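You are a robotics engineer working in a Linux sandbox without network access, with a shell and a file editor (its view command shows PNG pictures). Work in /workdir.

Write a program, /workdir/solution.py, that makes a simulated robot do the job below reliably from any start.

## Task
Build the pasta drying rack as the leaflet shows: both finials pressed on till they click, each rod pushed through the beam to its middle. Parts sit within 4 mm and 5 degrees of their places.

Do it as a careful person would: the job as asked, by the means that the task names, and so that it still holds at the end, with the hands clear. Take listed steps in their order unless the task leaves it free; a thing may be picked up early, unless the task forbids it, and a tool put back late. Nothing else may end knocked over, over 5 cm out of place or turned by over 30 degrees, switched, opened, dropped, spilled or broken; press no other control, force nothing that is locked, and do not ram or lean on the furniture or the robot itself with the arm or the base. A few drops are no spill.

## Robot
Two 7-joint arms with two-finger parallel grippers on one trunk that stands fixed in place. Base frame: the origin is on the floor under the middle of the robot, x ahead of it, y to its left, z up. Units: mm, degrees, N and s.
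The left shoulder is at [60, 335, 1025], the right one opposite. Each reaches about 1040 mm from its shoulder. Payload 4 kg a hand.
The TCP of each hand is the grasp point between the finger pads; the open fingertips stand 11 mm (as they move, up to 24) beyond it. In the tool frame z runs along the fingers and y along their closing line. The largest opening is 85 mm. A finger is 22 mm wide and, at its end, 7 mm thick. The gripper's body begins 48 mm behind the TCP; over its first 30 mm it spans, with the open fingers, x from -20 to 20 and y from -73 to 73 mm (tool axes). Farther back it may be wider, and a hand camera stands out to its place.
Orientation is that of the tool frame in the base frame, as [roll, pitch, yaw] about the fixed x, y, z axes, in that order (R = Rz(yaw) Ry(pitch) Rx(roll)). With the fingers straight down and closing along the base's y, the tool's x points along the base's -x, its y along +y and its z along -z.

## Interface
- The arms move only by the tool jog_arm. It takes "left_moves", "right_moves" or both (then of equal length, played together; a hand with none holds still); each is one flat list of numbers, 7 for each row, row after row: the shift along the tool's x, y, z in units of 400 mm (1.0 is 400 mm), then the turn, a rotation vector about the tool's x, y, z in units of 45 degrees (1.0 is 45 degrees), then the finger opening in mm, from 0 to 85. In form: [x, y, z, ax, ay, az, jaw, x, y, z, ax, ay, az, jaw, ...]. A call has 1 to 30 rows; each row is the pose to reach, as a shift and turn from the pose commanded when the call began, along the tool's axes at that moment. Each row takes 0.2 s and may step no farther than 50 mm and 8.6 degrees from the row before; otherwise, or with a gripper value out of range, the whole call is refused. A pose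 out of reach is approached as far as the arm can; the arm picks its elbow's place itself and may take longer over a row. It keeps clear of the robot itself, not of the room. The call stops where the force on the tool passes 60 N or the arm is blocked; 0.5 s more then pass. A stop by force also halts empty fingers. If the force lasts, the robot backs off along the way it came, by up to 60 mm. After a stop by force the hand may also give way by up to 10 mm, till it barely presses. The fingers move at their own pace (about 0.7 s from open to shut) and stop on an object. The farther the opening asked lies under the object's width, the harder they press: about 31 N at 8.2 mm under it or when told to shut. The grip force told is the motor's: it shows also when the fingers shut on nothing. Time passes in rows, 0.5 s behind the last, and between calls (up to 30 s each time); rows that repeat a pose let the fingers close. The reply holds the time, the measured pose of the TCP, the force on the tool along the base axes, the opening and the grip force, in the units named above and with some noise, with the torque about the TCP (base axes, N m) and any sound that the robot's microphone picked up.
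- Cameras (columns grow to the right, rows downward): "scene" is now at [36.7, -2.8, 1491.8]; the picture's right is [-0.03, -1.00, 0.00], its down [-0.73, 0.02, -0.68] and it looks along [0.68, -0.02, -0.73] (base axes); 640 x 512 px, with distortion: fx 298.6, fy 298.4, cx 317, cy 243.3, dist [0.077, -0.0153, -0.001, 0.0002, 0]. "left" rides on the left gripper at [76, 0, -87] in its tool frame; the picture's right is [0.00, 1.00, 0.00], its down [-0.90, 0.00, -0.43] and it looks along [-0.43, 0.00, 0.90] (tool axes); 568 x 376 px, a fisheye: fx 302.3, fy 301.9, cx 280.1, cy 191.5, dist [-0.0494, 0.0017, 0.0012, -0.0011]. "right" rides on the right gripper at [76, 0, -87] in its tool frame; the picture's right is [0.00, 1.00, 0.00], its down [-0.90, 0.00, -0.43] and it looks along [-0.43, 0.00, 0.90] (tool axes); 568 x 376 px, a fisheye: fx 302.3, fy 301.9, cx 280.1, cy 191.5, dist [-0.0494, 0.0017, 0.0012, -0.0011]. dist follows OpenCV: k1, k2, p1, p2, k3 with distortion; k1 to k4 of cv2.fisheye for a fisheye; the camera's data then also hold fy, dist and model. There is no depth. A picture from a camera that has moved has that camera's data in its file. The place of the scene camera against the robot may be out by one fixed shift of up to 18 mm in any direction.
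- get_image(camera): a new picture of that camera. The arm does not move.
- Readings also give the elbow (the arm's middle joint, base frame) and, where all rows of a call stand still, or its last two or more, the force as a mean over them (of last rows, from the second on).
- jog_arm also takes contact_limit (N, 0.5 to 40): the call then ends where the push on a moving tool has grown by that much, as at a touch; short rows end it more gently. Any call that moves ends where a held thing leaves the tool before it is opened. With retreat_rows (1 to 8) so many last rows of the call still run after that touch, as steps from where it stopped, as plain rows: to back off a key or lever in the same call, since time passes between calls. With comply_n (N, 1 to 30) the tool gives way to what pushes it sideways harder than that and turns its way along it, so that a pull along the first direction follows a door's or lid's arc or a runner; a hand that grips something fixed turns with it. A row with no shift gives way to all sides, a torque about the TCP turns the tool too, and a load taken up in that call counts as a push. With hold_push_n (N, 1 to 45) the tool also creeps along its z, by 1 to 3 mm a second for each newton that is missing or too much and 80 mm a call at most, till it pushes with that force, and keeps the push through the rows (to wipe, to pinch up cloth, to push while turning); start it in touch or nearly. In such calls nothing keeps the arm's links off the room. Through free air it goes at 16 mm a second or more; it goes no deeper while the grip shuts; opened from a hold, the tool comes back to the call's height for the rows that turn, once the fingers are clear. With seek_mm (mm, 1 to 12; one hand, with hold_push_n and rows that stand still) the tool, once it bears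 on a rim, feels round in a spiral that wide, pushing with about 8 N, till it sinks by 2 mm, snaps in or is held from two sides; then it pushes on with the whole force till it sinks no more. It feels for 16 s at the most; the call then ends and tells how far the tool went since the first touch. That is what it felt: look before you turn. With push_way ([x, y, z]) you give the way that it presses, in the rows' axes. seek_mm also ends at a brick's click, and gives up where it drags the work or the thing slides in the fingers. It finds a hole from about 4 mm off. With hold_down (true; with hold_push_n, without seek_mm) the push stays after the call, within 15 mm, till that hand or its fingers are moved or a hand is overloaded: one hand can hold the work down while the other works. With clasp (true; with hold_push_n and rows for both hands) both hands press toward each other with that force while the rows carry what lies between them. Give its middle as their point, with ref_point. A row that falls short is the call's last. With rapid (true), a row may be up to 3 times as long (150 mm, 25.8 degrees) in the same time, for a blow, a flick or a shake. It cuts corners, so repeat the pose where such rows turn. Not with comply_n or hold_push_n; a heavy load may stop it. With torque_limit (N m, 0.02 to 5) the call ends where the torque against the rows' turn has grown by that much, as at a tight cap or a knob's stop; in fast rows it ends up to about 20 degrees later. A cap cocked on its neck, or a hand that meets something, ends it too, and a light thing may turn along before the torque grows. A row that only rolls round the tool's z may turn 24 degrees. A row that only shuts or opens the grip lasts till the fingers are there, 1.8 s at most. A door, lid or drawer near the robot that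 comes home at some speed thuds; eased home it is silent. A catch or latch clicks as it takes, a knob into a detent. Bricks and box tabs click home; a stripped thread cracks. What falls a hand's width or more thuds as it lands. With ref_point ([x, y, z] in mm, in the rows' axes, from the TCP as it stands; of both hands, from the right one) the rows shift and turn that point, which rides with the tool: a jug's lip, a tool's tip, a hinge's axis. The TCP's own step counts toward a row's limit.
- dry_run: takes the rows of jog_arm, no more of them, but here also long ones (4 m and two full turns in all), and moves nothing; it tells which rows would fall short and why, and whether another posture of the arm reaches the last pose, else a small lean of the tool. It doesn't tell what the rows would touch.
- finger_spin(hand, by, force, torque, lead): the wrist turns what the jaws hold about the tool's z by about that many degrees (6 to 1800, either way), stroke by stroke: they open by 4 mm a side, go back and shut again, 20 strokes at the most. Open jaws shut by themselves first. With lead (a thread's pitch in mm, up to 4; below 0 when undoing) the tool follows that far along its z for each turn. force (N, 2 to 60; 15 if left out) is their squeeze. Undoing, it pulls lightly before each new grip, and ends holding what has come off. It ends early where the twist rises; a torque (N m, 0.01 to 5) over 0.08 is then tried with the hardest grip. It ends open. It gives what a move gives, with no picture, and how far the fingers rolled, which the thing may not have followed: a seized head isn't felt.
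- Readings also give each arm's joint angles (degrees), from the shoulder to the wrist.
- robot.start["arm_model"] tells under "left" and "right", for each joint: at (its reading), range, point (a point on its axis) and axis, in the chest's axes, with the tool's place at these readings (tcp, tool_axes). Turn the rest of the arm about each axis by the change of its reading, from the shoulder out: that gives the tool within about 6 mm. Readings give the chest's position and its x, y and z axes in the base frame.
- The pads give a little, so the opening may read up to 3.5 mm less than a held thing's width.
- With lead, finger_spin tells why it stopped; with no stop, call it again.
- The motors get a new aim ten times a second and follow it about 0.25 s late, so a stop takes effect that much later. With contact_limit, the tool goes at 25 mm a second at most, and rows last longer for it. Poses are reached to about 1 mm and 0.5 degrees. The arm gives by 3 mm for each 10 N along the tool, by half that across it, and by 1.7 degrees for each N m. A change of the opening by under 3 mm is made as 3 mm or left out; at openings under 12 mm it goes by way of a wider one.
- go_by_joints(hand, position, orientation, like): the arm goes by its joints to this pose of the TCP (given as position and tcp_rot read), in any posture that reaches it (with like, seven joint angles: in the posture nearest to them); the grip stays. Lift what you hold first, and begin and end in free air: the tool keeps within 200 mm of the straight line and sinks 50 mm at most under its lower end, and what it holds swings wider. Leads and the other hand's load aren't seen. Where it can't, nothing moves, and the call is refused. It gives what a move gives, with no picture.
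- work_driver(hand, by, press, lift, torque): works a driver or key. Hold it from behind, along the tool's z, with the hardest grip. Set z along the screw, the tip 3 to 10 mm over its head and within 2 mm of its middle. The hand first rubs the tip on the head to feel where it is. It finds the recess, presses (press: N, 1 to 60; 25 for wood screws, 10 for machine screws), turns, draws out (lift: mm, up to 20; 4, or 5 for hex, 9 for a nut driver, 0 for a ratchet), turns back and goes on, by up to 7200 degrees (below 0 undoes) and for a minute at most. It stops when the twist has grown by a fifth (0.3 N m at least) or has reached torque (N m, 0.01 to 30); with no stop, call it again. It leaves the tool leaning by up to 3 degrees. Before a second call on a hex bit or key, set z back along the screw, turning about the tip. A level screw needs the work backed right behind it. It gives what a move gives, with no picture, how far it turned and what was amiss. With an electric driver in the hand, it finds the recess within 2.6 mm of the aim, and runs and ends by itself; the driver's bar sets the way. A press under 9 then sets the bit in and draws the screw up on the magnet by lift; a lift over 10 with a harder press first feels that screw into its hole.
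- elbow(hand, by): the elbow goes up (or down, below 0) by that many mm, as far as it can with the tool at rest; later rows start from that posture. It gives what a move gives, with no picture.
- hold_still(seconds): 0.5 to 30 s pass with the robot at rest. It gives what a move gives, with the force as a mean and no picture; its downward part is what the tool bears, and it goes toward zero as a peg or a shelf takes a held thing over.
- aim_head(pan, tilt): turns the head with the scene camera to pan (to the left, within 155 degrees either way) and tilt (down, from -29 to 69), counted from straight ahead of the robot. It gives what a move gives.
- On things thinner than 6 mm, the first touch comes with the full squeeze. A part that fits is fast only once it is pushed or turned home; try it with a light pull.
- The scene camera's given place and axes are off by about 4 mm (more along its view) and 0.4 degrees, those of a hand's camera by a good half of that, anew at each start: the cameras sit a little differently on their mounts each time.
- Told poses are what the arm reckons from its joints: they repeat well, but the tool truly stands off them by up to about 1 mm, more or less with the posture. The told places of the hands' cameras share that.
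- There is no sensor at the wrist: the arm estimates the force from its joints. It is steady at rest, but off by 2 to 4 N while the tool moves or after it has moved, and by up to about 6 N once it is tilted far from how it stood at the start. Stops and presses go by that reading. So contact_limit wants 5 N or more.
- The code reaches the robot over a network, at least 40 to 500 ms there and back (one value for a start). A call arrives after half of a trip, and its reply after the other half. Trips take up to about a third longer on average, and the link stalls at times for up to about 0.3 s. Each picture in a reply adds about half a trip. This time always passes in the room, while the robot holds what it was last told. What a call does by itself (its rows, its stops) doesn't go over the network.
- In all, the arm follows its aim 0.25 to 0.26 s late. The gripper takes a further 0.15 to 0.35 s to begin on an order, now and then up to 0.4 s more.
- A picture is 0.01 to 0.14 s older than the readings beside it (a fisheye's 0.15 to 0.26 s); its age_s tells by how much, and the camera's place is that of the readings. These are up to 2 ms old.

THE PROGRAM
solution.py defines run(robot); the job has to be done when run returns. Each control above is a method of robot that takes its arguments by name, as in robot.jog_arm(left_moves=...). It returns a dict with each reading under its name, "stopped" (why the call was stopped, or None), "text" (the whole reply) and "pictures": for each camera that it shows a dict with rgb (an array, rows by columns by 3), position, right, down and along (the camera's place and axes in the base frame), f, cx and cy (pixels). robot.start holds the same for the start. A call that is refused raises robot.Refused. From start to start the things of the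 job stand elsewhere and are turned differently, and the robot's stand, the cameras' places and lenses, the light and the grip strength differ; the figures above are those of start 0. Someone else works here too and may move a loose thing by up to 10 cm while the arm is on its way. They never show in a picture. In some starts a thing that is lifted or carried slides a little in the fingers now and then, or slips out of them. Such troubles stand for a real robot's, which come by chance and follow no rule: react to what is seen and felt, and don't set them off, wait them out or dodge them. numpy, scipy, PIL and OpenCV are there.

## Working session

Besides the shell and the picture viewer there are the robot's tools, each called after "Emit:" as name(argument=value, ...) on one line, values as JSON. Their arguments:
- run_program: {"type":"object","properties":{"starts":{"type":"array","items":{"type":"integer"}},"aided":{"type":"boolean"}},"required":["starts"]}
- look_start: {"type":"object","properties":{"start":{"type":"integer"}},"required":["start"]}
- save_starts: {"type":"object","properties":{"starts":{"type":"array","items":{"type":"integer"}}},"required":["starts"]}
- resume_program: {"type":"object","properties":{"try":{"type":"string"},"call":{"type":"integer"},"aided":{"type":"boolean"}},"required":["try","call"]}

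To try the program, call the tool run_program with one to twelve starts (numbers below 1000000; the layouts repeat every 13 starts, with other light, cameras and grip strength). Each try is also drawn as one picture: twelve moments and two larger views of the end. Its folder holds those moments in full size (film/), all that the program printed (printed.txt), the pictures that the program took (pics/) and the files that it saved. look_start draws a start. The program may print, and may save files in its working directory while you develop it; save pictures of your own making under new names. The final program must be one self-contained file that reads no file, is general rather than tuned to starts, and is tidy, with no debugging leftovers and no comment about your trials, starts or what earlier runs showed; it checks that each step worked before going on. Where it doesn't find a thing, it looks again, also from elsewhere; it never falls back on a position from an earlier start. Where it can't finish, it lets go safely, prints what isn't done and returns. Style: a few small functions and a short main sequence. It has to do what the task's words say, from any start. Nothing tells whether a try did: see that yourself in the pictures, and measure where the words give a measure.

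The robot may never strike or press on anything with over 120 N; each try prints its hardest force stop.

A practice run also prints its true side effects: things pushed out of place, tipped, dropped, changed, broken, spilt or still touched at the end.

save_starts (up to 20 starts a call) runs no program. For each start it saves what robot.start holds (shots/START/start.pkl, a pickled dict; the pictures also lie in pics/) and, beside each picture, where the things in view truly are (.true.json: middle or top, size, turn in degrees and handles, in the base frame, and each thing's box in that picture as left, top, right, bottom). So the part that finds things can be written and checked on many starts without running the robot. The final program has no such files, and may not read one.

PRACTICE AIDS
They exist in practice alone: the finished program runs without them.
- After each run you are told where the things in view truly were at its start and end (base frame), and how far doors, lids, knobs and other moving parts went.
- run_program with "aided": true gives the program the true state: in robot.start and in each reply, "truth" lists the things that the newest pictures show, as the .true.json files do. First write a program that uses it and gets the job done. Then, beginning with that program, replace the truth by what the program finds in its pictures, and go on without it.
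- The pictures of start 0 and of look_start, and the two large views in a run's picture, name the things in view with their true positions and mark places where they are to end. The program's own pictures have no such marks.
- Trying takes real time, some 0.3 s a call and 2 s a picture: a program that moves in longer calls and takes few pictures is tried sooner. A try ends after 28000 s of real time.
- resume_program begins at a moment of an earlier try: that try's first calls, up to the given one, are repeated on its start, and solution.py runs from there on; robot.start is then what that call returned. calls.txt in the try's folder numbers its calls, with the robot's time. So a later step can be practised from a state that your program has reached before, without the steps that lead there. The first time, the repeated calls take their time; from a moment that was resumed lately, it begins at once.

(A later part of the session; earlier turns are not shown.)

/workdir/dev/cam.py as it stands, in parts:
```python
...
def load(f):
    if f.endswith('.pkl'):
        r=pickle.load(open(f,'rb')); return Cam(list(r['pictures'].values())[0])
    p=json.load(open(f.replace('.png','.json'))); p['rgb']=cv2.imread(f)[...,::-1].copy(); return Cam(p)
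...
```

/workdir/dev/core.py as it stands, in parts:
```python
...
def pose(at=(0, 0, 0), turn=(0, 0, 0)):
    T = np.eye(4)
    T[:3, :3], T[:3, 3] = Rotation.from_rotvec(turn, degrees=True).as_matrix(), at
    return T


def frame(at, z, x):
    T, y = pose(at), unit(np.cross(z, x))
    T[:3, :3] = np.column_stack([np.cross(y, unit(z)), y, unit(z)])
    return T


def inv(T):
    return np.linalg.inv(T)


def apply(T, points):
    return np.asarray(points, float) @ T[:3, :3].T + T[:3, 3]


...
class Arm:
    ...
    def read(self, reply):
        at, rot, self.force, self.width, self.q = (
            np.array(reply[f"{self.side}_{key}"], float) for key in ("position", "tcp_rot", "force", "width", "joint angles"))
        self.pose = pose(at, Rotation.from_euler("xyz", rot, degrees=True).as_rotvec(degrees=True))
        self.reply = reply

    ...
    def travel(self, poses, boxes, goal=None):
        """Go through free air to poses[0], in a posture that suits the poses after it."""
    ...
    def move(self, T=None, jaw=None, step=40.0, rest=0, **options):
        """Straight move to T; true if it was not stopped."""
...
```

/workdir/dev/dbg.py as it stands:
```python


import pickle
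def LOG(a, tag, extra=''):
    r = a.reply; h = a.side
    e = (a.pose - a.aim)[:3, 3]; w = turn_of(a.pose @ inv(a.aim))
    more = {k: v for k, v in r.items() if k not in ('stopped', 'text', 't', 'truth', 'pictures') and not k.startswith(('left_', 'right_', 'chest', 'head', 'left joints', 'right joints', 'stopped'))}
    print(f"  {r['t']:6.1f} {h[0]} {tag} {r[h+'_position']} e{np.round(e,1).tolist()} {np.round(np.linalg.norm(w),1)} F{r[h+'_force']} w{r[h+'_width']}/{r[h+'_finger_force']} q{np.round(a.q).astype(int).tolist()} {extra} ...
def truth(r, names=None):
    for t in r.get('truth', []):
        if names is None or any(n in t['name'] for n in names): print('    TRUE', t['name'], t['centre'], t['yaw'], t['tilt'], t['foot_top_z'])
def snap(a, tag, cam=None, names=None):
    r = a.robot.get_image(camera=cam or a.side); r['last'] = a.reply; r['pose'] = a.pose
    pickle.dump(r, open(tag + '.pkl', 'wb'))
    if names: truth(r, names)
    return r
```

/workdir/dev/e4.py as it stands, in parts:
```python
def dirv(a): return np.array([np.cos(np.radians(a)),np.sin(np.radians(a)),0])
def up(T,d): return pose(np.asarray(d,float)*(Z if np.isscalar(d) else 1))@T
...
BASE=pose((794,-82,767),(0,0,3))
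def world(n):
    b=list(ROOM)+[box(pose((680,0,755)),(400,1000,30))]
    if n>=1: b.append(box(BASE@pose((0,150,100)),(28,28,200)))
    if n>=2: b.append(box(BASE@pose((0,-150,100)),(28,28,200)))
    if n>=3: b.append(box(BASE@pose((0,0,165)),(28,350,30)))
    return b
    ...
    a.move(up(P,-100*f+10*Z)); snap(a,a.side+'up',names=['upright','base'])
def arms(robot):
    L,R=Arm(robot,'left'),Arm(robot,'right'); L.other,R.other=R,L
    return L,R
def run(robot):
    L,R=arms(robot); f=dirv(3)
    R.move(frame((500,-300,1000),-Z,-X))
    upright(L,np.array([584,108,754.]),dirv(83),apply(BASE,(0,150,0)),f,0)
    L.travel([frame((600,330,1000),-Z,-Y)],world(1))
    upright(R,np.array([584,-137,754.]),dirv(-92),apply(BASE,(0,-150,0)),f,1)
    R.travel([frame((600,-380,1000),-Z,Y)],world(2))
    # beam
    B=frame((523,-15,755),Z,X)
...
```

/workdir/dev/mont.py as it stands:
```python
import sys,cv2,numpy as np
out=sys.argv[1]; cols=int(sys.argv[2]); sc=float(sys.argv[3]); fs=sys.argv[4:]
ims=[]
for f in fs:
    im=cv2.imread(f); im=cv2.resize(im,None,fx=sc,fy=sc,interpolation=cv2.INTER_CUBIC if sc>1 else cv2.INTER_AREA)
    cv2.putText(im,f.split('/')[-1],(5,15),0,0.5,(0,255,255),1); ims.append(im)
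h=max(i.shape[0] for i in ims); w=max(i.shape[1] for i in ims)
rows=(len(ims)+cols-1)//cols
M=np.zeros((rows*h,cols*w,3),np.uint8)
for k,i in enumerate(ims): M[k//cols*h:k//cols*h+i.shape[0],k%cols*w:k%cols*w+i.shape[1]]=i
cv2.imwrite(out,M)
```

```bash
cd /workdir && cat > dev/lay.py <<'E'
import json,glob,pickle,numpy as np
def things(s):
    out={}
    for f in sorted(glob.glob(f'/workdir/shots/{s}/pics/*.true.json')):
        for t in json.load(open(f))['things']:
            out[(t['name'],tuple(t['centre']))]=t
    return list(out.values())
if __name__=='__main__':
  for s in range(13):
    st=pickle.load(open(f'/workdir/shots/{s}/start.pkl','rb'))
    print('START',s,'L',st['left_position'],'R',st['right_position'],st['head pan, tilt'])
    T=things(s)
    for n in ('base','beam','upright','finial','rod'):
        print('   ',n,[(int(t['centre'][0]),int(t['centre'][1]),int(t['yaw'])) for t in T if n in t['name']])
E
python dev/lay.py; python dev/mont.py pics/a.png 4 0.75 shots/{0,1,2,3,4,5,6,7,8,9,10,11,12}/pics/000_scene.png
```

```text
START 0 L [431.5, 157.3, 1087.0] R [301.0, -580.1, 1087.2] [-1.7, 47.1]
    base [(794, -82, -87)]
    beam [(523, -15, 90)]
    upright [(584, 108, -97), (584, -137, -92)]
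    finial [(662, 90, -144), (649, -89, -161)]
    rod [(739, 395, -112), (723, 357, -112), (707, 318, -112), (691, 279, -112), (670, -365, -51), (696, -397, -51), (723, -430, -51), (749, -463, -51)]
START 1 L [505.4, 200.6, 1009.2] R [420.0, -186.7, 1091.5] [-3.3, 52.2]
    base [(806, -45, 75)]
    beam [(670, -117, -91)]
    upright [(596, 33, -100), (609, -210, -82)]
    finial [(524, 151, -162), (608, -352, -152)]
    rod [(654, 348, -64), (673, 310, -64), (691, 273, -64), (710, 235, -64), (762, -378, -106), (750, -418, -106), (738, -458, -106), (727, -499, -106), (682, 291, -64)]
START 2 L [493.8, 226.8, 999.6] R [518.3, -163.3, 1034.2] [-3.4, 39.6]
    base [(786, 11, -95)]
    beam [(656, 4, -97)]
    upright [(580, 111, -90), (571, -125, -88)]
    finial [(532, 36, 162), (519, -56, 128)]
    rod [(654, 387, -65), (671, 349, -65), (689, 311, -65), (706, 273, -65), (747, -325, -82), (753, -367, -82), (759, -409, -82), (764, -450, -82), (680, 330, -65), (756, -388, -82)]
START 3 L [491.5, 231.4, 1004.1] R [476.3, -261.7, 1078.6] [3.7, 58.1]
    base [(787, -65, -87)]
    beam [(638, -83, -87)]
    upright [(570, 132, -86), (578, -133, -93)]
    finial [(684, 139, -162), (521, -202, -2)]
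    rod [(732, 402, -87), (734, 360, -87), (736, 318, -87), (738, 276, -87), (716, -327, -106), (704, -368, -106), (692, -408, -106), (680, -448, -106), (735, 339, -87), (698, -388, -106)]
START 4 L [315.4, 566.5, 1081.7] R [432.1, -157.6, 1076.7] [-8.2, 57.2]
    base [(795, -35, -107)]
    beam [(652, -14, -88)]
    upright [(574, 82, -83), (563, -213, -87)]
    finial [(511, 55, 124), (496, -280, 65)]
    rod [(765, 381, -91), (765, 339, -91), (764, 297, -91), (764, 255, -91), (752, -290, -80), (760, -332, -80), (767, -373, -80), (775, -414, -80)]
START 5 L [439.6, 136.1, 1054.7] R [289.4, -589.2, 1090.4] [-6.5, 41.9]
    base [(830, -115, -94)]
    beam [(660, -100, -94)]
    upright [(559, 96, -103), (529, -180, -88)]
    finial [(724, 72, -165), (718, -259, 8)]
    rod [(735, 376, -79), (742, 334, -79), (750, 293, -79), (758, 252, -79), (746, -367, -73), (758, -407, -73), (770, -447, -73), (782, -487, -73)]
START 6 L [421.2, 185.1, 1071.5] R [482.6, -249.4, 1003.5] [-2.9, 46.0]
    base [(772, -65, -102)]
    beam [(630, 7, -88)]
    upright [(566, 126, -93), (568, -170, -94)]
    finial [(509, 147, 64), (619, -212, -93)]
    rod [(665, 405, -96), (661, 364, -96), (656, 322, -96), (652, 280, -96), (727, -367, -55), (751, -401, -55), (775, -436, -55), (799, -470, -55), (763, -419, -55), (658, 343, -96)]
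START 7 L [450.8, 90.1, 1061.9] R [470.8, -271.3, 1045.2] [-9.8, 46.8]
    base [(831, -152, -82)]
    beam [(661, -188, -93)]
    upright [(584, 1, -89), (591, -260, -85)]
    finial [(529, 14, -53), (525, -195, -7)]
    rod [(664, 299, -70), (679, 259, -70), (693, 220, -70), (707, 180, -70), (689, -441, -112), (674, -480, -112), (658, -519, -112), (643, -558, -112), (686, 239, -70), (666, -500, -112)]
START 8 L [494.3, 225.5, 1021.6] R [486.6, -241.6, 1027.3] [-3.3, 42.9]
    base [(829, 10, -79)]
    beam [(691, -24, -90)]
    upright [(603, 144, -79), (634, -144, -83)]
    finial [(673, 213, -54), (764, -256, 22)]
    rod [(748, 427, -78), (757, 386, -78), (765, 345, -78), (774, 303, -78), (699, -342, -80), (707, -384, -80), (714, -425, -80), (721, -466, -80), (710, -404, -80), (761, 365, -78)]
START 9 L [472.7, 266.8, 1088.1] R [439.2, -135.8, 1068.1] [-1.4, 49.3]
    base [(792, 12, -71)]
    beam [(651, -19, -90)]
    upright [(573, 146, -83), (548, -100, -93)]
    finial [(513, 210, -93), (854, -227, 7)]
    rod [(681, 403, -61), (702, 366, -61), (722, 330, -61), (743, 293, -61), (767, -332, -89), (767, -374, -89), (768, -416, -89), (768, -458, -89), (712, 348, -61)]
START 10 L [504.7, 202.1, 1012.6] R [556.1, -347.5, 1010.2] [-16.8, 43.7]
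    base [(779, -64, 75)]
    beam [(628, -138, -90)]
    upright [(558, -14, -88), (580, -251, -90)]
    finial [(643, 107, 53), (532, -186, -87)]
    rod [(653, 294, -90), (653, 252, -90), (652, 210, -90), (652, 168, -90), (651, -419, -72), (664, -459, -72), (677, -499, -72), (690, -539, -72), (652, 231, -90), (671, -479, -72)]
START 11 L [484.2, 248.3, 1004.3] R [509.9, -186.9, 1019.8] [-3.7, 48.7]
    base [(790, 42, 102)]
    beam [(670, 14, -90)]
    upright [(609, 127, -81), (549, -159, -81)]
    finial [(580, -13, -92), (816, -191, -102)]
    rod [(717, 420, -98), (711, 378, -98), (705, 337, -98), (699, 295, -98), (660, -319, -99), (653, -360, -99), (646, -402, -99), (639, -443, -99), (708, 357, -98), (650, -381, -99)]
START 12 L [168.2, 662.5, 1064.2] R [370.9, 62.0, 1006.0] [53.0, 47.7]
    base [(453, 621, -38)]
    beam [(440, 462, -44)]
    upright [(260, 557, -50), (430, 384, -46)]
    finial [(281, 451, 37), (491, 237, -143)]
    rod [(122, 844, -53), (148, 811, -53), (173, 777, -53), (199, 744, -53), (693, 403, -12), (734, 394, -12), (775, 385, -12), (816, 377, -12), (160, 794, -53)]
```

View /workdir/pics/a.png

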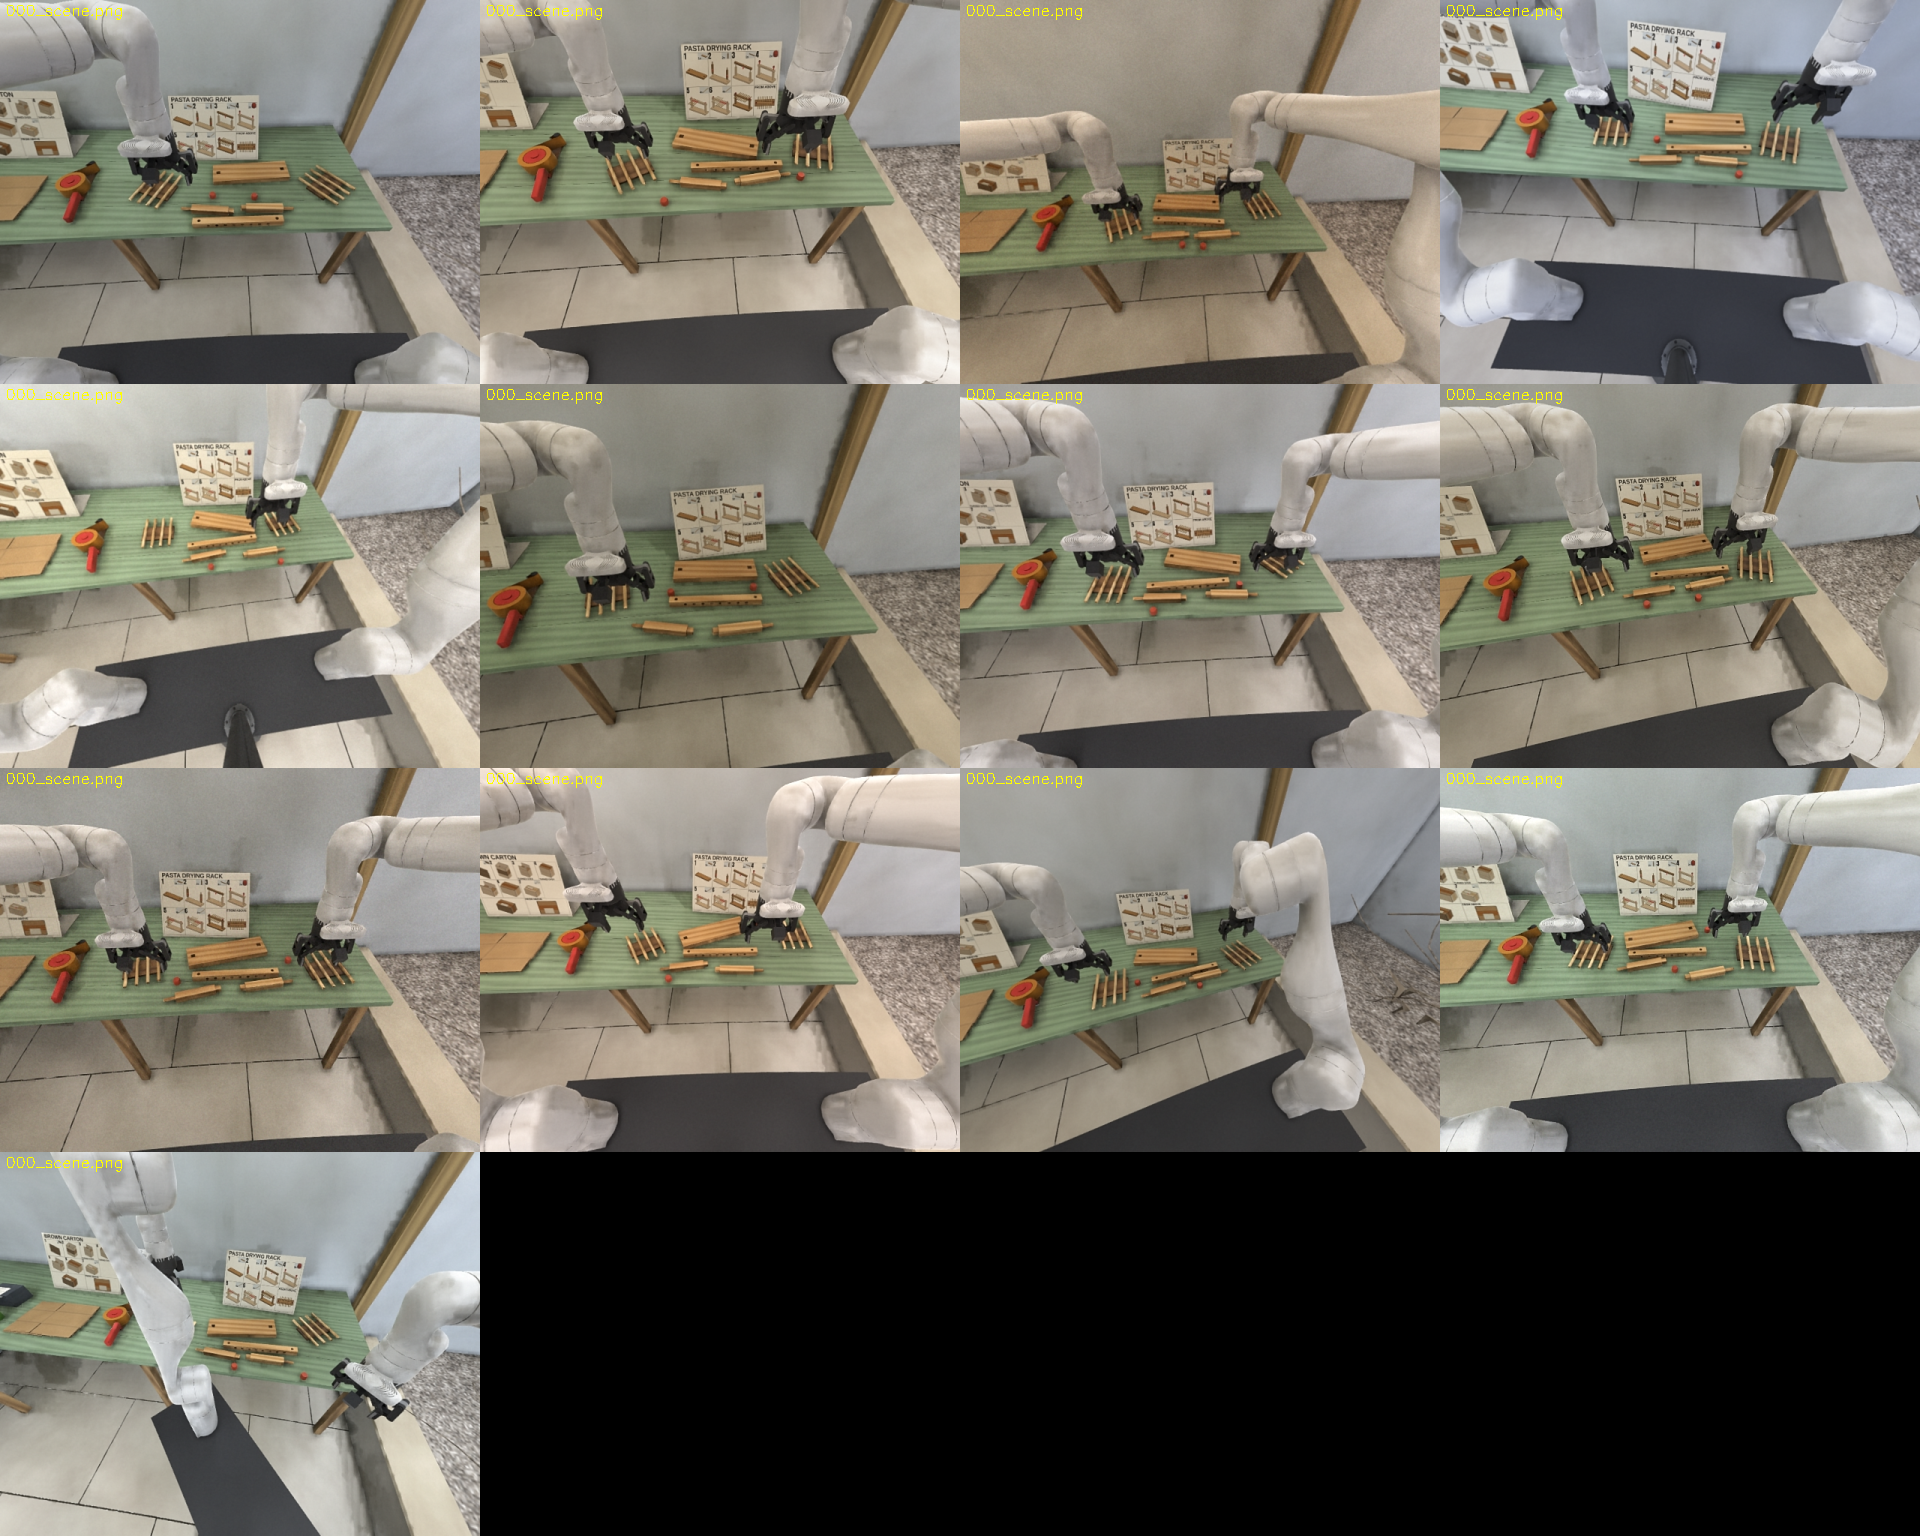

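```bash
cd /workdir && python - <<'E'
src=open('dev/e4.py').read()
head=src[:src.index('def run(robot)')]
head=head.replace("def arms(robot):\n","def arms(robot):\n    if 'arm_model' not in robot.start:\n        print('no arm model',list(robot.start)); robot.start['arm_model']=pickle.load(open('/workdir/shots/0/start.pkl','rb'))['arm_model']\n")
open('dev/exp.py','w').write(head)
E
cat > dev/e5.py <<'E'
def run(robot):
    L,R=arms(robot); f=dirv(3); L.jaw=0; R.jaw=60
    B=frame((603.5,-15,924.5),Z,X)
    held=inv(L.pose)@B
    H=frame((600,0,900),(0,s,s),(0,s,-s))
    L.load=np.array([(*apply(held,(0,y,0)),22) for y in range(-165,166,30)])
    L.travel([H@inv(held)],world(2))
    L.load=np.zeros((0,4))
    B=L.pose@held
    G2=B@frame((-4,-45,0),(1,0,0),(0,1,0))
    R.travel([G2@pose((0,0,-120))],world(2)); snap(R,'hpre',names=['beam']); snap(R,'sc0','scene')
    R.move(G2,step=20); snap(R,'hat'); R.move(jaw=0); snap(R,'hgrip',names=['beam'])
    held=inv(R.pose)@B
    L.move(jaw=50); L.move(L.aim@pose((0,0,-90))); snap(R,'hdone',names=['beam'])
    L.travel([frame((600,330,1100),-Z,-Y)],world(2))
    R.load=np.array([(*apply(held,(0,y,0)),22) for y in range(-165,166,30)])
    P=BASE@pose((0,0,165))@inv(held)
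    R.travel([up(P,90),P,P@pose((0,0,-100))],world(2))
    R.move(up(P,48)); snap(R,'bover',names=['beam','upright']); snap(R,'sc1','scene',names=['beam','upright'])
    R.move(up(P,-6),step=4,contact_limit=10); snap(R,'bdown',names=['beam','upright'])
    R.move(jaw=60); R.move(R.aim@pose((0,0,-100))); snap(R,'bdone',names=['beam','upright'])
    snap(R,'sc','scene',names=['beam','upright','base'])
E
cat > dev/mk.sh <<'E'
#!/bin/sh
cd /workdir && cat dev/core.py dev/dbg.py dev/exp.py dev/$1.py > solution.py
E
chmod +x dev/mk.sh; dev/mk.sh e5
```

```text
(no output)
```

Emit:
resume_program(try="011_start0", call=38, aided=true)

```text
start 0: the program ran to its end; ended at 145 s after 31 calls; force stops 0; side effects: none; picture: runs/012_start0/film.png
truly, at the start (base frame, mm): pasta rack base middle [794.0, -82.0, 753.0], turned -87.0 degrees; rack upright middle [584.0, 108.0, 754.0], turned -97.0 degrees; rack upright middle [584.0, -137.0, 754.0], turned -92.0 degrees; rack beam middle [523.0, -15.0, 755.0], turned 90.0 degrees; drying rod middle [739.0, 395.0, 756.0], turned -112.0 degrees; drying rod middle [723.0, 357.0, 756.0], turned -112.0 degrees; drying rod middle [707.0, 318.0, 756.0], turned -112.0 degrees; drying rod middle [691.0, 279.0, 756.0], turned -112.0 degrees; drying rod middle [670.0, -365.0, 756.0], turned -51.0 degrees; drying rod middle [696.0, -397.0, 756.0], turned -51.0 degrees; drying rod middle [723.0, -430.0, 756.0], turned -51.0 degrees; drying rod middle [749.0, -463.0, 756.0], turned -51.0 degrees; rack finial middle [662.0, 90.0, 754.0], turned -144.0 degrees; rack finial middle [649.0, -89.0, 754.0], turned -161.0 degrees
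truly, at the end (base frame, mm): pasta rack base middle [794.0, -82.0, 753.0], turned -87.0 degrees; rack upright middle [786.0, 68.0, 853.0], turned -177.0 degrees; rack upright middle [801.0, -232.0, 853.0], turned 3.0 degrees; rack beam middle [794.0, -82.0, 932.0], turned 93.0 degrees; drying rod middle [739.0, 395.0, 756.0], turned -112.0 degrees; drying rod middle [723.0, 357.0, 756.0], turned -112.0 degrees; drying rod middle [707.0, 318.0, 756.0], turned -112.0 degrees; drying rod middle [691.0, 279.0, 756.0], turned -112.0 degrees; drying rod middle [670.0, -365.0, 756.0], turned -51.0 degrees; drying rod middle [696.0, -397.0, 756.0], turned -51.0 degrees; drying rod middle [723.0, -430.0, 756.0], turned -51.0 degrees; drying rod middle [749.0, -463.0, 756.0], turned -51.0 degrees; rack finial middle [662.0, 90.0, 754.0], turned -144.0 degrees; rack finial middle [649.0, -89.0, 754.0], turned -161.0 degrees; rod rest middle [710.0, -414.0, 746.0], turned -51.0 degrees; rod rest middle [715.0, 337.0, 746.0], turned -112.0 degrees
1, -0.1, 0.2] 0.2 F[-0.8, 2.0, -1.6] w49.7/0.1 q[-10, 32, -22, 84, 0, 56, 66] [-10.  32. -21.  83.  -0.  56.  67.]  
   126.5 l gbj [599.8, 330.2, 1100.2] e[-0.2, 0.2, 0.2] 0.3 F[-1.1, 0.3, -0.2] w49.7/0.1 q[-7, 34, -15, 51, 8, 96, 85] [ -6.  33. -13.  51.   7.  96.  86.]  
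   128.4 r gbj [681.6, -51.1, 883.4] e[-0.5, -0.3, -0.9] 0.2 F[0.5, 0.8, 1.3] w29.9/30.7 q[-22, 67, -62, 80, 21, 32, 145] [-22.  66. -62.  79.  19.  32. 146.]  
   132.1 r gbj [696.4, 46.9, 877.1] e[-0.3, 0.1, -0.4] 0.1 F[0.6, 0.0, 1.5] w29.9/31.0 q[-3, 59, -41, 98, 7, -22, 129] [ -3.  59. -41.  98.   7. -22. 129.]  
   135.7 r gbj [681.7, -5.0, 982.8] e[-0.1, -0.3, -0.1] 0.2 F[1.3, 1.1, -1.6] w29.9/31.0 q[18, 51, -18, 116, -6, -76, 110] [ 16.  52. -21. 116.  -6. -76. 112.]  
   137.2 r gbj [792.6, -128.0, 1022.8] e[0.1, -0.5, 0.1] 0.2 F[0.0, 0.3, -1.3] w29.9/31.2 q[15, 50, -13, 103, -22, -68, 109] [ 16.  50. -12. 103. -22. -67. 108.]  
   138.1 r move [792.7, -127.7, 981.0] e[0.2, -0.2, 0.3] 0.1 F[1.0, 0.6, -0.7] w29.9/30.6 q[16, 55, -12, 103, -20, -72, 107]   
    TRUE rack upright [786.0, 68.0, 853.0] -177.0 0 [746.0, 961.0]
    TRUE rack upright [801.0, -232.0, 853.0] 3.0 0 [746.0, 961.0]
    TRUE rack beam [794.0, -82.0, 981.0] 93.0 0 [965.0, 996.0]
    TRUE rack upright [786.0, 68.0, 853.0] -177.0 0 [746.0, 961.0]
    TRUE rack upright [801.0, -232.0, 853.0] 3.0 0 [746.0, 961.0]
    TRUE rack beam [794.0, -82.0, 981.0] 93.0 0 [965.0, 996.0]
   141.7 r move [792.9, -127.3, 932.1] e[0.4, 0.2, 5.4] 0.2 F[-1.0, -0.9, 6.1] w29.9/30.4 q[16, 62, -11, 101, -18, -77, 105] {'contact_limit': 10}  
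    TRUE rack upright [786.0, 68.0, 854.0] -177.0 0 [746.0, 961.0]
    TRUE rack upright [801.0, -232.0, 854.0] 3.0 0 [746.0, 961.0]
    TRUE rack beam [794.0, -82.0, 932.0] 93.0 0 [917.0, 947.0]
   143.3 r move [792.7, -127.2, 932.2] e[0.2, 0.3, 5.5] 0.2 F[0.0, -0.4, 1.6] w60.1/0.1 q[16, 62, -11, 101, -18, -77, 105]   
   144.5 r move [692.6, -134.0, 926.8] e[-0.0, -0.9, 0.1] 0.2 F[2.1, 0.3, 0.7] w60.1/0.1 q[19, 60, -13, 119, -22, -93, 101]   
    TRUE rack upright [786.0, 68.0, 853.0] -177.0 0 [746.0, 961.0]
    TRUE rack upright [801.0, -232.0, 853.0] 3.0 0 [746.0, 961.0]
    TRUE rack beam [794.0, -82.0, 932.0] 93.0 0 [917.0, 947.0]
    TRUE pasta rack base [794.0, -82.0, 753.0] -87.0 0 [740.0, 767.0]
    TRUE rack upright [786.0, 68.0, 853.0] -177.0 0 [746.0, 961.0]
    TRUE rack upright [801.0, -232.0, 853.0] 3.0 0 [746.0, 961.0]
    TRUE rack beam [794.0, -82.0, 932.0] 93.0 0 [917.0, 947.0]
```

```bash
cd /workdir && head -22 runs/012_start0/printed.txt | cut -c1-220; ls runs/012_start0/pics; tail -3 runs/012_start0/calls.txt; python dev/mont.py pics/a.png 3 1 $(ls runs/012_start0/pics/*.png | tail -10 | head -9)
```

```text
    97.0 l gbj [602.0, 38.5, 864.1] e[0.4, -0.3, 0.1] 0.3 F[0.1, -0.1, -0.9] w28.1/30.5 q[6, 40, -20, 99, -27, 18, 57] [  5.  40. -20.  99. -27.  18.  57.]  
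   100.1 l gbj [576.8, 16.8, 906.4] e[0.0, -0.2, 0.4] 0.3 F[-0.5, 0.8, -2.5] w28.1/30.8 q[4, 36, -30, 119, -7, -20, 9] [  4.  36. -30. 119.  -8. -21.  10.]  
   102.4 l gbj [589.0, 9.7, 908.8] e[-0.4, 0.5, -0.7] 0.2 F[-0.7, 0.6, 0.3] w28.1/31.0 q[0, 44, -38, 124, -12, -43, -21] [  1.  44. -39. 124. -13. -43. -20.]  
   105.7 r gbj [648.1, -420.6, 921.2] e[0.7, -0.5, -0.1] 0.3 F[-0.2, 0.0, -0.3] w60.1/0.0 q[2, 53, 0, 51, 22, 88, 164] [  3.  53.   1.  51.  22.  88. 164.]  
   108.2 r gbj [644.8, -238.7, 841.7] e[0.1, -0.6, 0.3] 0.2 F[-0.2, -0.7, 0.9] w60.1/0.1 q[-12, 60, -40, 59, 25, 76, 157] [-12.  60. -40.  59.  25.  76. 157.]  
   110.7 r gbj [644.4, -88.0, 987.1] e[0.2, -0.7, -0.1] 0.3 F[-0.6, -1.5, 1.4] w60.1/0.0 q[-26, 67, -80, 66, 28, 64, 150] [-26.  67. -81.  67.  28.  64. 149.]  
    TRUE rack beam [600.0, 1.0, 900.0] 180.0 45 [880.0, 921.0]
   112.6 r move [645.1, -3.1, 901.7] e[0.5, -0.6, -0.5] 0.2 F[-0.8, -0.6, 0.7] w60.1/0.1 q[-17, 73, -74, 69, 32, 52, 147]   
   113.9 r move [644.9, -2.0, 902.6] e[0.3, 0.5, 0.4] 0.3 F[-0.4, 0.2, 1.6] w29.9/31.0 q[-17, 73, -74, 69, 32, 52, 147]   
    TRUE rack beam [600.0, 0.0, 900.0] 180.0 45 [879.0, 921.0]
   115.3 l move [589.4, 9.1, 910.0] e[-0.0, -0.1, 0.5] 0.0 F[-0.8, 0.0, 0.8] w49.7/0.0 q[1, 44, -38, 124, -13, -42, -21]   
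   116.5 l move [525.7, 54.6, 954.4] e[-0.2, 0.3, -0.1] 0.0 F[0.4, 0.2, 1.5] w49.7/0.1 q[-7, 32, -43, 136, -12, -42, -26]   
    TRUE rack beam [600.0, 0.0, 899.0] 180.0 45 [878.0, 920.0]
   121.0 l gbj [525.7, 174.8, 867.3] e[-0.2, -0.1, 0.3] 0.3 F[0.0, 0.4, -0.3] w49.7/0.1 q[-15, 32, -31, 115, -5, 16, 45] [-14.  31. -29. 115.  -8.  16.  47.]  
   123.8 l gbj [603.0, 235.0, 959.2] e[0.1, -0.1, 0.2] 0.2 F[-0.8, 2.0, -1.6] w49.7/0.1 q[-10, 32, -22, 84, 0, 56, 66] [-10.  32. -21.  83.  -0.  56.  67.]  
   126.5 l gbj [599.8, 330.2, 1100.2] e[-0.2, 0.2, 0.2] 0.3 F[-1.1, 0.3, -0.2] w49.7/0.1 q[-7, 34, -15, 51, 8, 96, 85] [ -6.  33. -13.  51.   7.  96.  86.]  
   128.4 r gbj [681.6, -51.1, 883.4] e[-0.5, -0.3, -0.9] 0.2 F[0.5, 0.8, 1.3] w29.9/30.7 q[-22, 67, -62, 80, 21, 32, 145] [-22.  66. -62.  79.  19.  32. 146.]  
   132.1 r gbj [696.4, 46.9, 877.1] e[-0.3, 0.1, -0.4] 0.1 F[0.6, 0.0, 1.5] w29.9/31.0 q[-3, 59, -41, 98, 7, -22, 129] [ -3.  59. -41.  98.   7. -22. 129.]  
   135.7 r gbj [681.7, -5.0, 982.8] e[-0.1, -0.3, -0.1] 0.2 F[1.3, 1.1, -1.6] w29.9/31.0 q[18, 51, -18, 116, -6, -76, 110] [ 16.  52. -21. 116.  -6. -76. 112.]  
   137.2 r gbj [792.6, -128.0, 1022.8] e[0.1, -0.5, 0.1] 0.2 F[0.0, 0.3, -1.3] w29.9/31.2 q[15, 50, -13, 103, -22, -68, 109] [ 16.  50. -12. 103. -22. -67. 108.]  
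   138.1 r move [792.7, -127.7, 981.0] e[0.2, -0.2, 0.3] 0.1 F[1.0, 0.6, -0.7] w29.9/30.6 q[16, 55, -12, 103, -20, -72, 107]   
    TRUE rack upright [786.0, 68.0, 853.0] -177.0 0 [746.0, 961.0]
062_right.json
062_right.png
063_scene.json
063_scene.png
065_right.json
065_right.png
067_right.json
067_right.png
070_right.json
070_right.png
082_right.json
082_right.png
083_scene.json
083_scene.png
085_right.json
085_right.png
088_right.json
088_right.png
089_scene.json
089_scene.png
67 144.5 s jog_arm
68 144.6 s get_image
69 144.7 s get_image
```

View /workdir/pics/a.png

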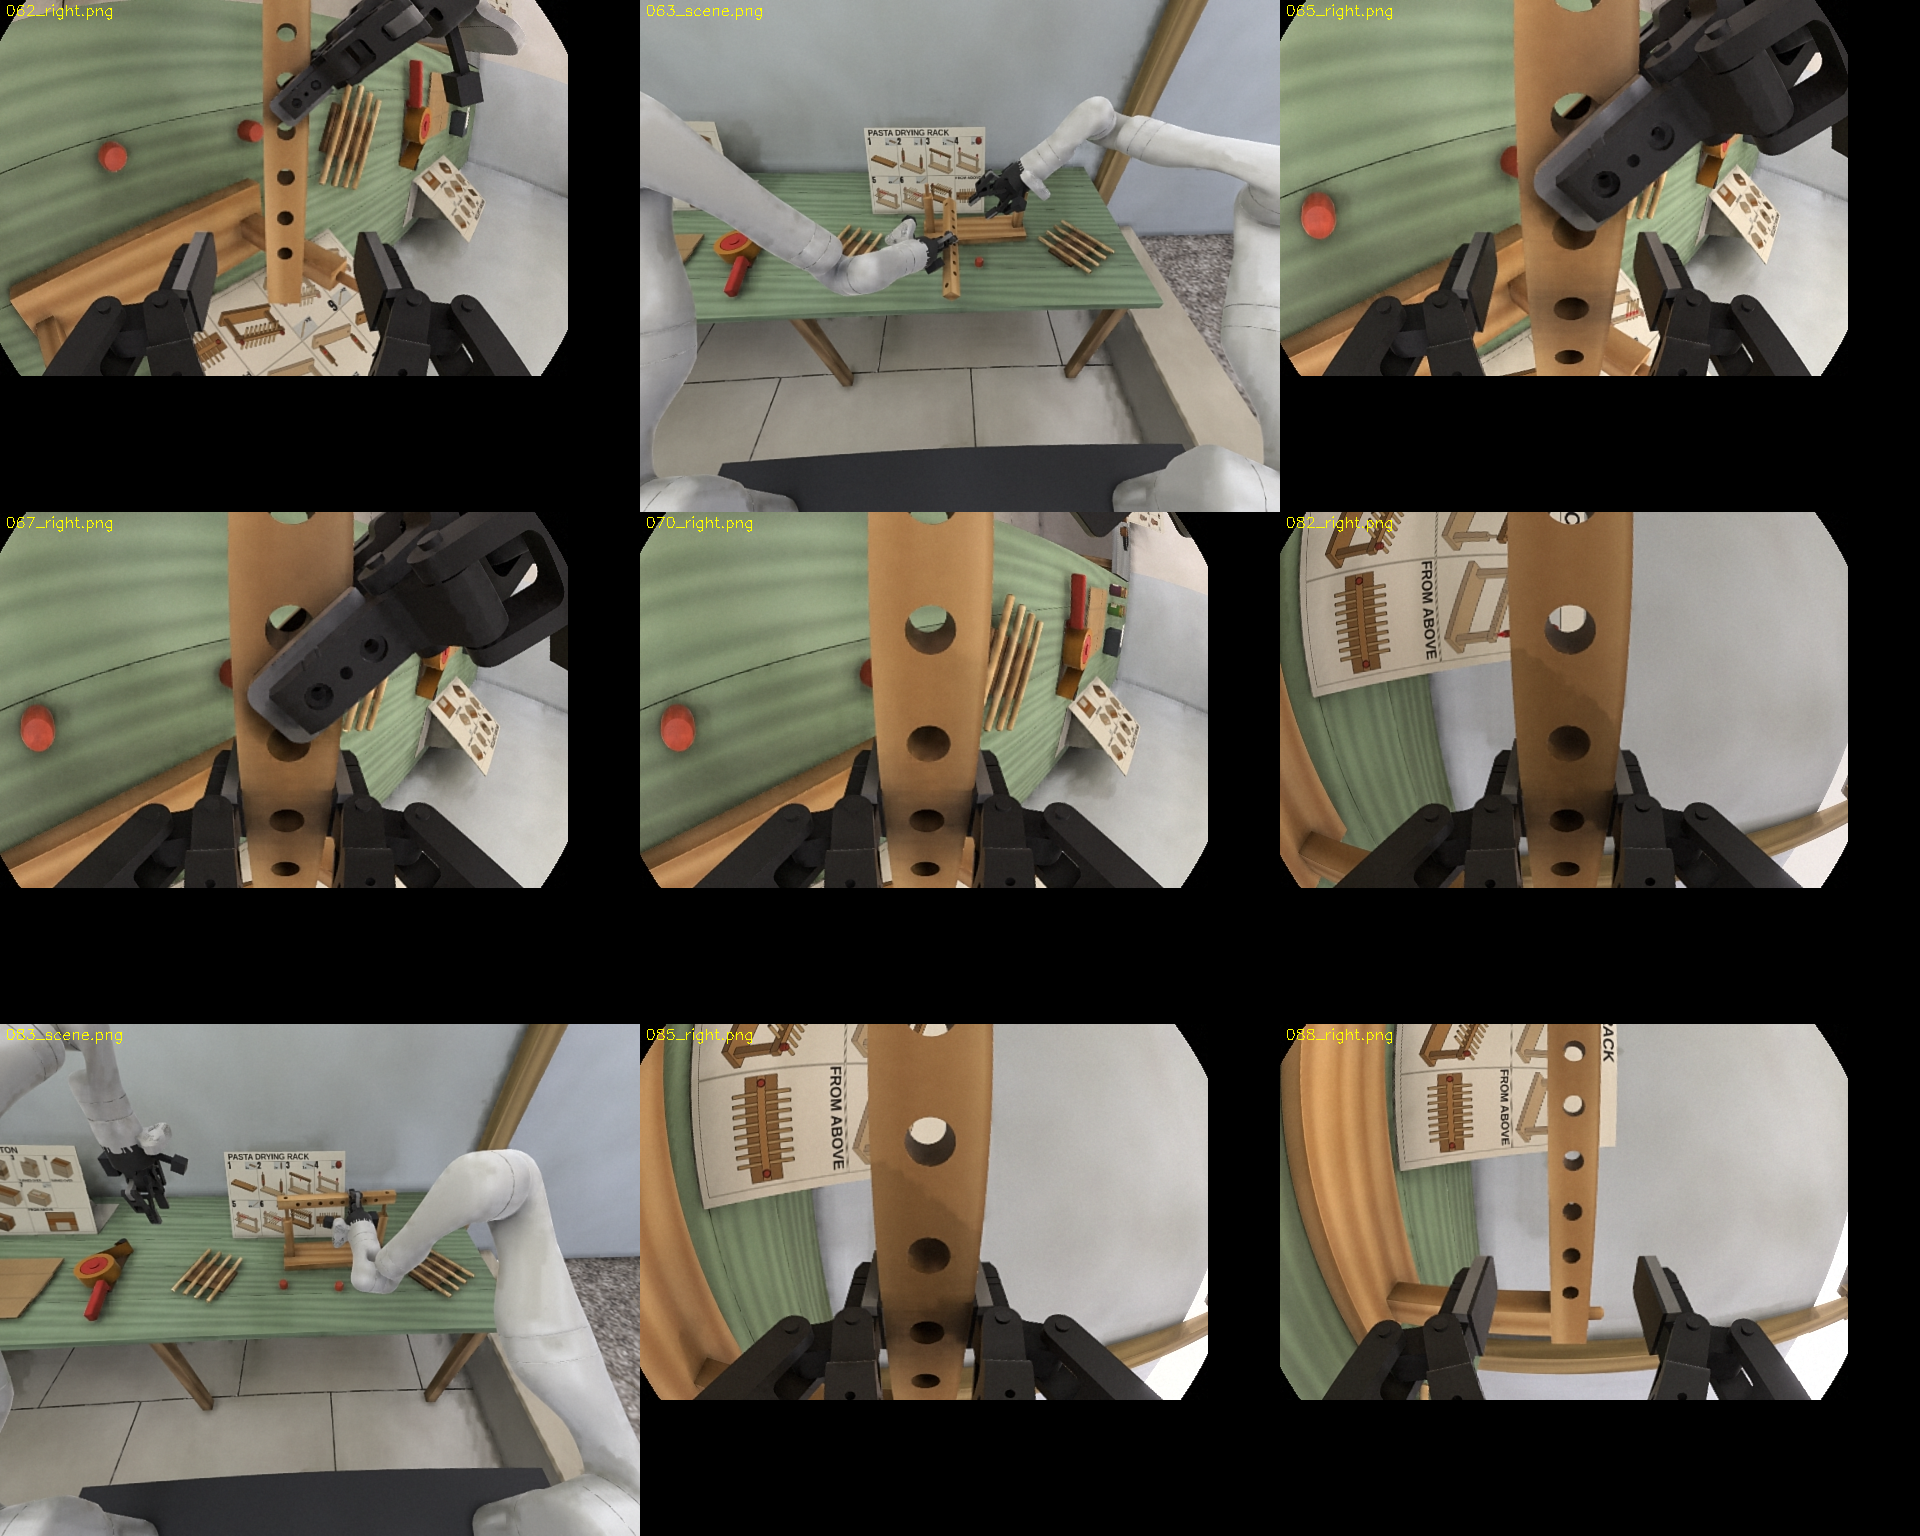

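```bash
cd /workdir && python - <<'E'
import pickle
r=pickle.load(open('runs/012_start0/bdown.pkl','rb'))['last']
print(r['text'][:1200])
E
cat > dev/e6.py <<'E'
def finial(a,c,pin,f,yaw):
    g=dirv(yaw)
    G=frame(c+Z*12+g*0,s*g-s*Z,s*g+s*Z)
    a.travel([up(G,90),G],world(3))
    a.move(up(G,30),jaw=44); snap(a,a.side+'fpre'); a.move(G,step=15); a.move(jaw=0); snap(a,a.side+'fgrip',names=['finial'])
    held=inv(a.pose)@frame(c-Z*14,Z,g); held[1,3]=0
    a.move(up(G,100))
    P=frame(pin,Z,f)@inv(held)
    a.travel([up(P,50),up(P,-20),up(P,-90*f)],world(3))
    a.move(up(P,6)); snap(a,a.side+'fover',names=['finial'])
    for k in range(13):
        if not a.move(up(P,4-2*k),step=4,rest=3): break
        if a.force[2]>45: break
        if k%3==0: snap(a,a.side+'f%d'%k,names=['finial','beam'])
    snap(a,a.side+'fdown',names=['finial','beam'])
    a.move(a.pose); a.move(jaw=60); a.move(up(a.aim,-80*f+40*Z)); snap(a,a.side+'fdone',names=['finial','beam','upright','base'])
def run(robot):
    L,R=arms(robot); f=dirv(3); L.jaw=60; R.jaw=60
    R.travel([frame((600,-380,1000),-Z,Y)],world(3))
    finial(L,np.array([662,90,754.]),apply(BASE,(0,150,194)),f,-60)
E
dev/mk.sh e6
```

```text
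t: 141.7
left_position: [599.7, 330.2, 1100.3]
left_tcp_rot: [-180.0, -0.1, -90.2]
left_force: [-1.3, 0.3, -0.5]
left_wrist_torque: [-0.13, -0.19, 0.22]
left_width: 49.7
left_finger_force: 0.1
left_joint angles: [-7.0, 33.6, -15.2, 51.3, 8.3, 95.9, 85.3]
left_elbow: [289.0, 364.0, 1376.0]
right_position: [792.9, -127.3, 932.1]
right_tcp_rot: [89.8, 0.0, 93.2]
right_force: [-1.0, -0.9, 6.1]
right_wrist_torque: [-0.1, 0.28, 0.15]
right_width: 29.9
right_finger_force: 30.4
right_joint angles: [16.2, 61.7, -11.1, 101.2, -18.5, -76.6, 104.7]
right_elbow: [416.7, -232.0, 1224.9]
right joints allow a turn about the tool's z of: [360.0, -230.0]
chest position: [-0.2, 0.1, 1025.0]
chest axes: [[1.0, 0.0, 0.0001], [0.0, 1.0, 0.0], [-0.0001, 0.0, 1.0]]
head pan, tilt: [-1.7, 47.1]
```

Emit:
resume_program(try="012_start0", call=67, aided=true)

```text
start 0: the program crashed; ended at 170 s after 14 calls; force stops 0; side effects: pr finial0 is still touched; picture: runs/013_start0/film.png
truly, at the start (base frame, mm): pasta rack base middle [794.0, -82.0, 753.0], turned -87.0 degrees; rack upright middle [584.0, 108.0, 754.0], turned -97.0 degrees; rack upright middle [584.0, -137.0, 754.0], turned -92.0 degrees; rack beam middle [523.0, -15.0, 755.0], turned 90.0 degrees; drying rod middle [739.0, 395.0, 756.0], turned -112.0 degrees; drying rod middle [723.0, 357.0, 756.0], turned -112.0 degrees; drying rod middle [707.0, 318.0, 756.0], turned -112.0 degrees; drying rod middle [691.0, 279.0, 756.0], turned -112.0 degrees; drying rod middle [670.0, -365.0, 756.0], turned -51.0 degrees; drying rod middle [696.0, -397.0, 756.0], turned -51.0 degrees; drying rod middle [723.0, -430.0, 756.0], turned -51.0 degrees; drying rod middle [749.0, -463.0, 756.0], turned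 -51.0 degrees; rack finial middle [662.0, 90.0, 754.0], turned -144.0 degrees; rack finial middle [649.0, -89.0, 754.0], turned -161.0 degrees
truly, at the end (base frame, mm): pasta rack base middle [794.0, -82.0, 753.0], turned -87.0 degrees; rack upright middle [786.0, 68.0, 853.0], turned -177.0 degrees; rack upright middle [801.0, -232.0, 853.0], turned 3.0 degrees; rack beam middle [794.0, -82.0, 932.0], turned 93.0 degrees; drying rod middle [739.0, 395.0, 756.0], turned -112.0 degrees; drying rod middle [723.0, 357.0, 756.0], turned -112.0 degrees; drying rod middle [707.0, 318.0, 756.0], turned -112.0 degrees; drying rod middle [691.0, 279.0, 756.0], turned -112.0 degrees; drying rod middle [670.0, -365.0, 756.0], turned -51.0 degrees; drying rod middle [696.0, -397.0, 756.0], turned -51.0 degrees; drying rod middle [723.0, -430.0, 756.0], turned -51.0 degrees; drying rod middle [749.0, -463.0, 756.0], turned -51.0 degrees; rack finial middle [671.0, -157.0, 1168.0], turned -140.0 degrees; rack finial middle [649.0, -89.0, 754.0], turned -161.0 degrees; rod rest middle [710.0, -414.0, 746.0], turned -51.0 degrees
43.  32.  87. -29.  32. 102.]  
   157.0 r gbj [600.4, -380.2, 1000.1] e[0.4, -0.2, 0.1] 0.4 F[1.3, -0.2, 0.5] w60.1/0.1 q[18, 38, 46, 70, -26, 82, 114] [ 20.  40.  50.  69. -30.  84. 117.]  
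   159.8 l gbj [661.7, 165.9, 948.0] e[0.1, 0.0, -0.1] 0.1 F[0.8, 1.2, 0.0] w49.7/0.1 q[-12, 43, -28, 73, -10, 55, 85] [-12.  43. -27.  73. -10.  55.  85.]  
   162.6 l gbj [662.4, 90.7, 856.0] e[0.4, 0.7, 0.0] 0.2 F[-0.7, 1.1, 0.8] w49.7/0.0 q[-18, 53, -40, 95, -27, 14, 84] [-17.  53. -39.  95. -29.  14.  85.]  
   164.1 l move [662.0, 89.7, 795.6] e[-0.0, -0.3, -0.4] 0.2 F[-1.2, 0.2, 0.3] w44.7/0.0 q[-19, 62, -42, 96, -25, 8, 87]   
   165.3 l move [661.8, 90.5, 766.0] e[-0.2, 0.5, -0.0] 0.2 F[-0.5, 0.4, 0.6] w44.7/0.0 q[-20, 66, -43, 95, -23, 5, 89]   
   166.5 l move [661.8, 90.3, 766.2] e[-0.2, 0.3, 0.2] 0.2 F[-0.3, 0.3, 0.7] w27.6/30.8 q[-20, 66, -43, 95, -23, 5, 89]   
    TRUE rack finial [662.0, 90.0, 754.0] -144.0 0 [740.0, 768.0]
    TRUE rack finial [649.0, -89.0, 754.0] -161.0 0 [740.0, 767.0]
   167.8 l move [661.5, 90.1, 866.4] e[-0.5, 0.1, 0.4] 0.1 F[-1.3, 1.3, -0.7] w27.6/30.9 q[-17, 51, -38, 95, -31, 16, 86]   
   169.9 l gbj [669.3, -150.5, 1177.6] e[1.0, -0.0, -0.0] 0.2 F[-0.7, 0.1, -0.1] w27.6/30.8 q[-4, 43, -58, 82, -50, 1, 78] [ -4.  43. -58.  82. -51.   1.  79.]  
Traceback (most recent call last):
  File "solution.py", line 268, in run
    finial(L,np.array([662,90,754.]),apply(BASE,(0,150,194)),f,-60)
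    ~~~~~~^^^^^^^^^^^^^^^^^^^^^^^^^^^^^^^^^^^^^^^^^^^^^^^^^^^^^^^^^
  File "solution.py", line 257, in finial
    a.travel([up(P,50),up(P,-20),up(P,-90*f)],world(3))
    ~~~~~~~~^^^^^^^^^^^^^^^^^^^^^^^^^^^^^^^^^^^^^^^^^^^
  File "solution.py", line 178, in travel
    self.read(self.robot.go_by_joints(hand=self.side, position=self.aim[:3, 3].tolist(),
              ~~~~~~~~~~~~~~~~~~~~~~~^^^^^^^^^^^^^^^^^^^^^^^^^^^^^^^^^^^^^^^^^^^^^^^^^^^
Refused: it found no way there; nothing moved
```

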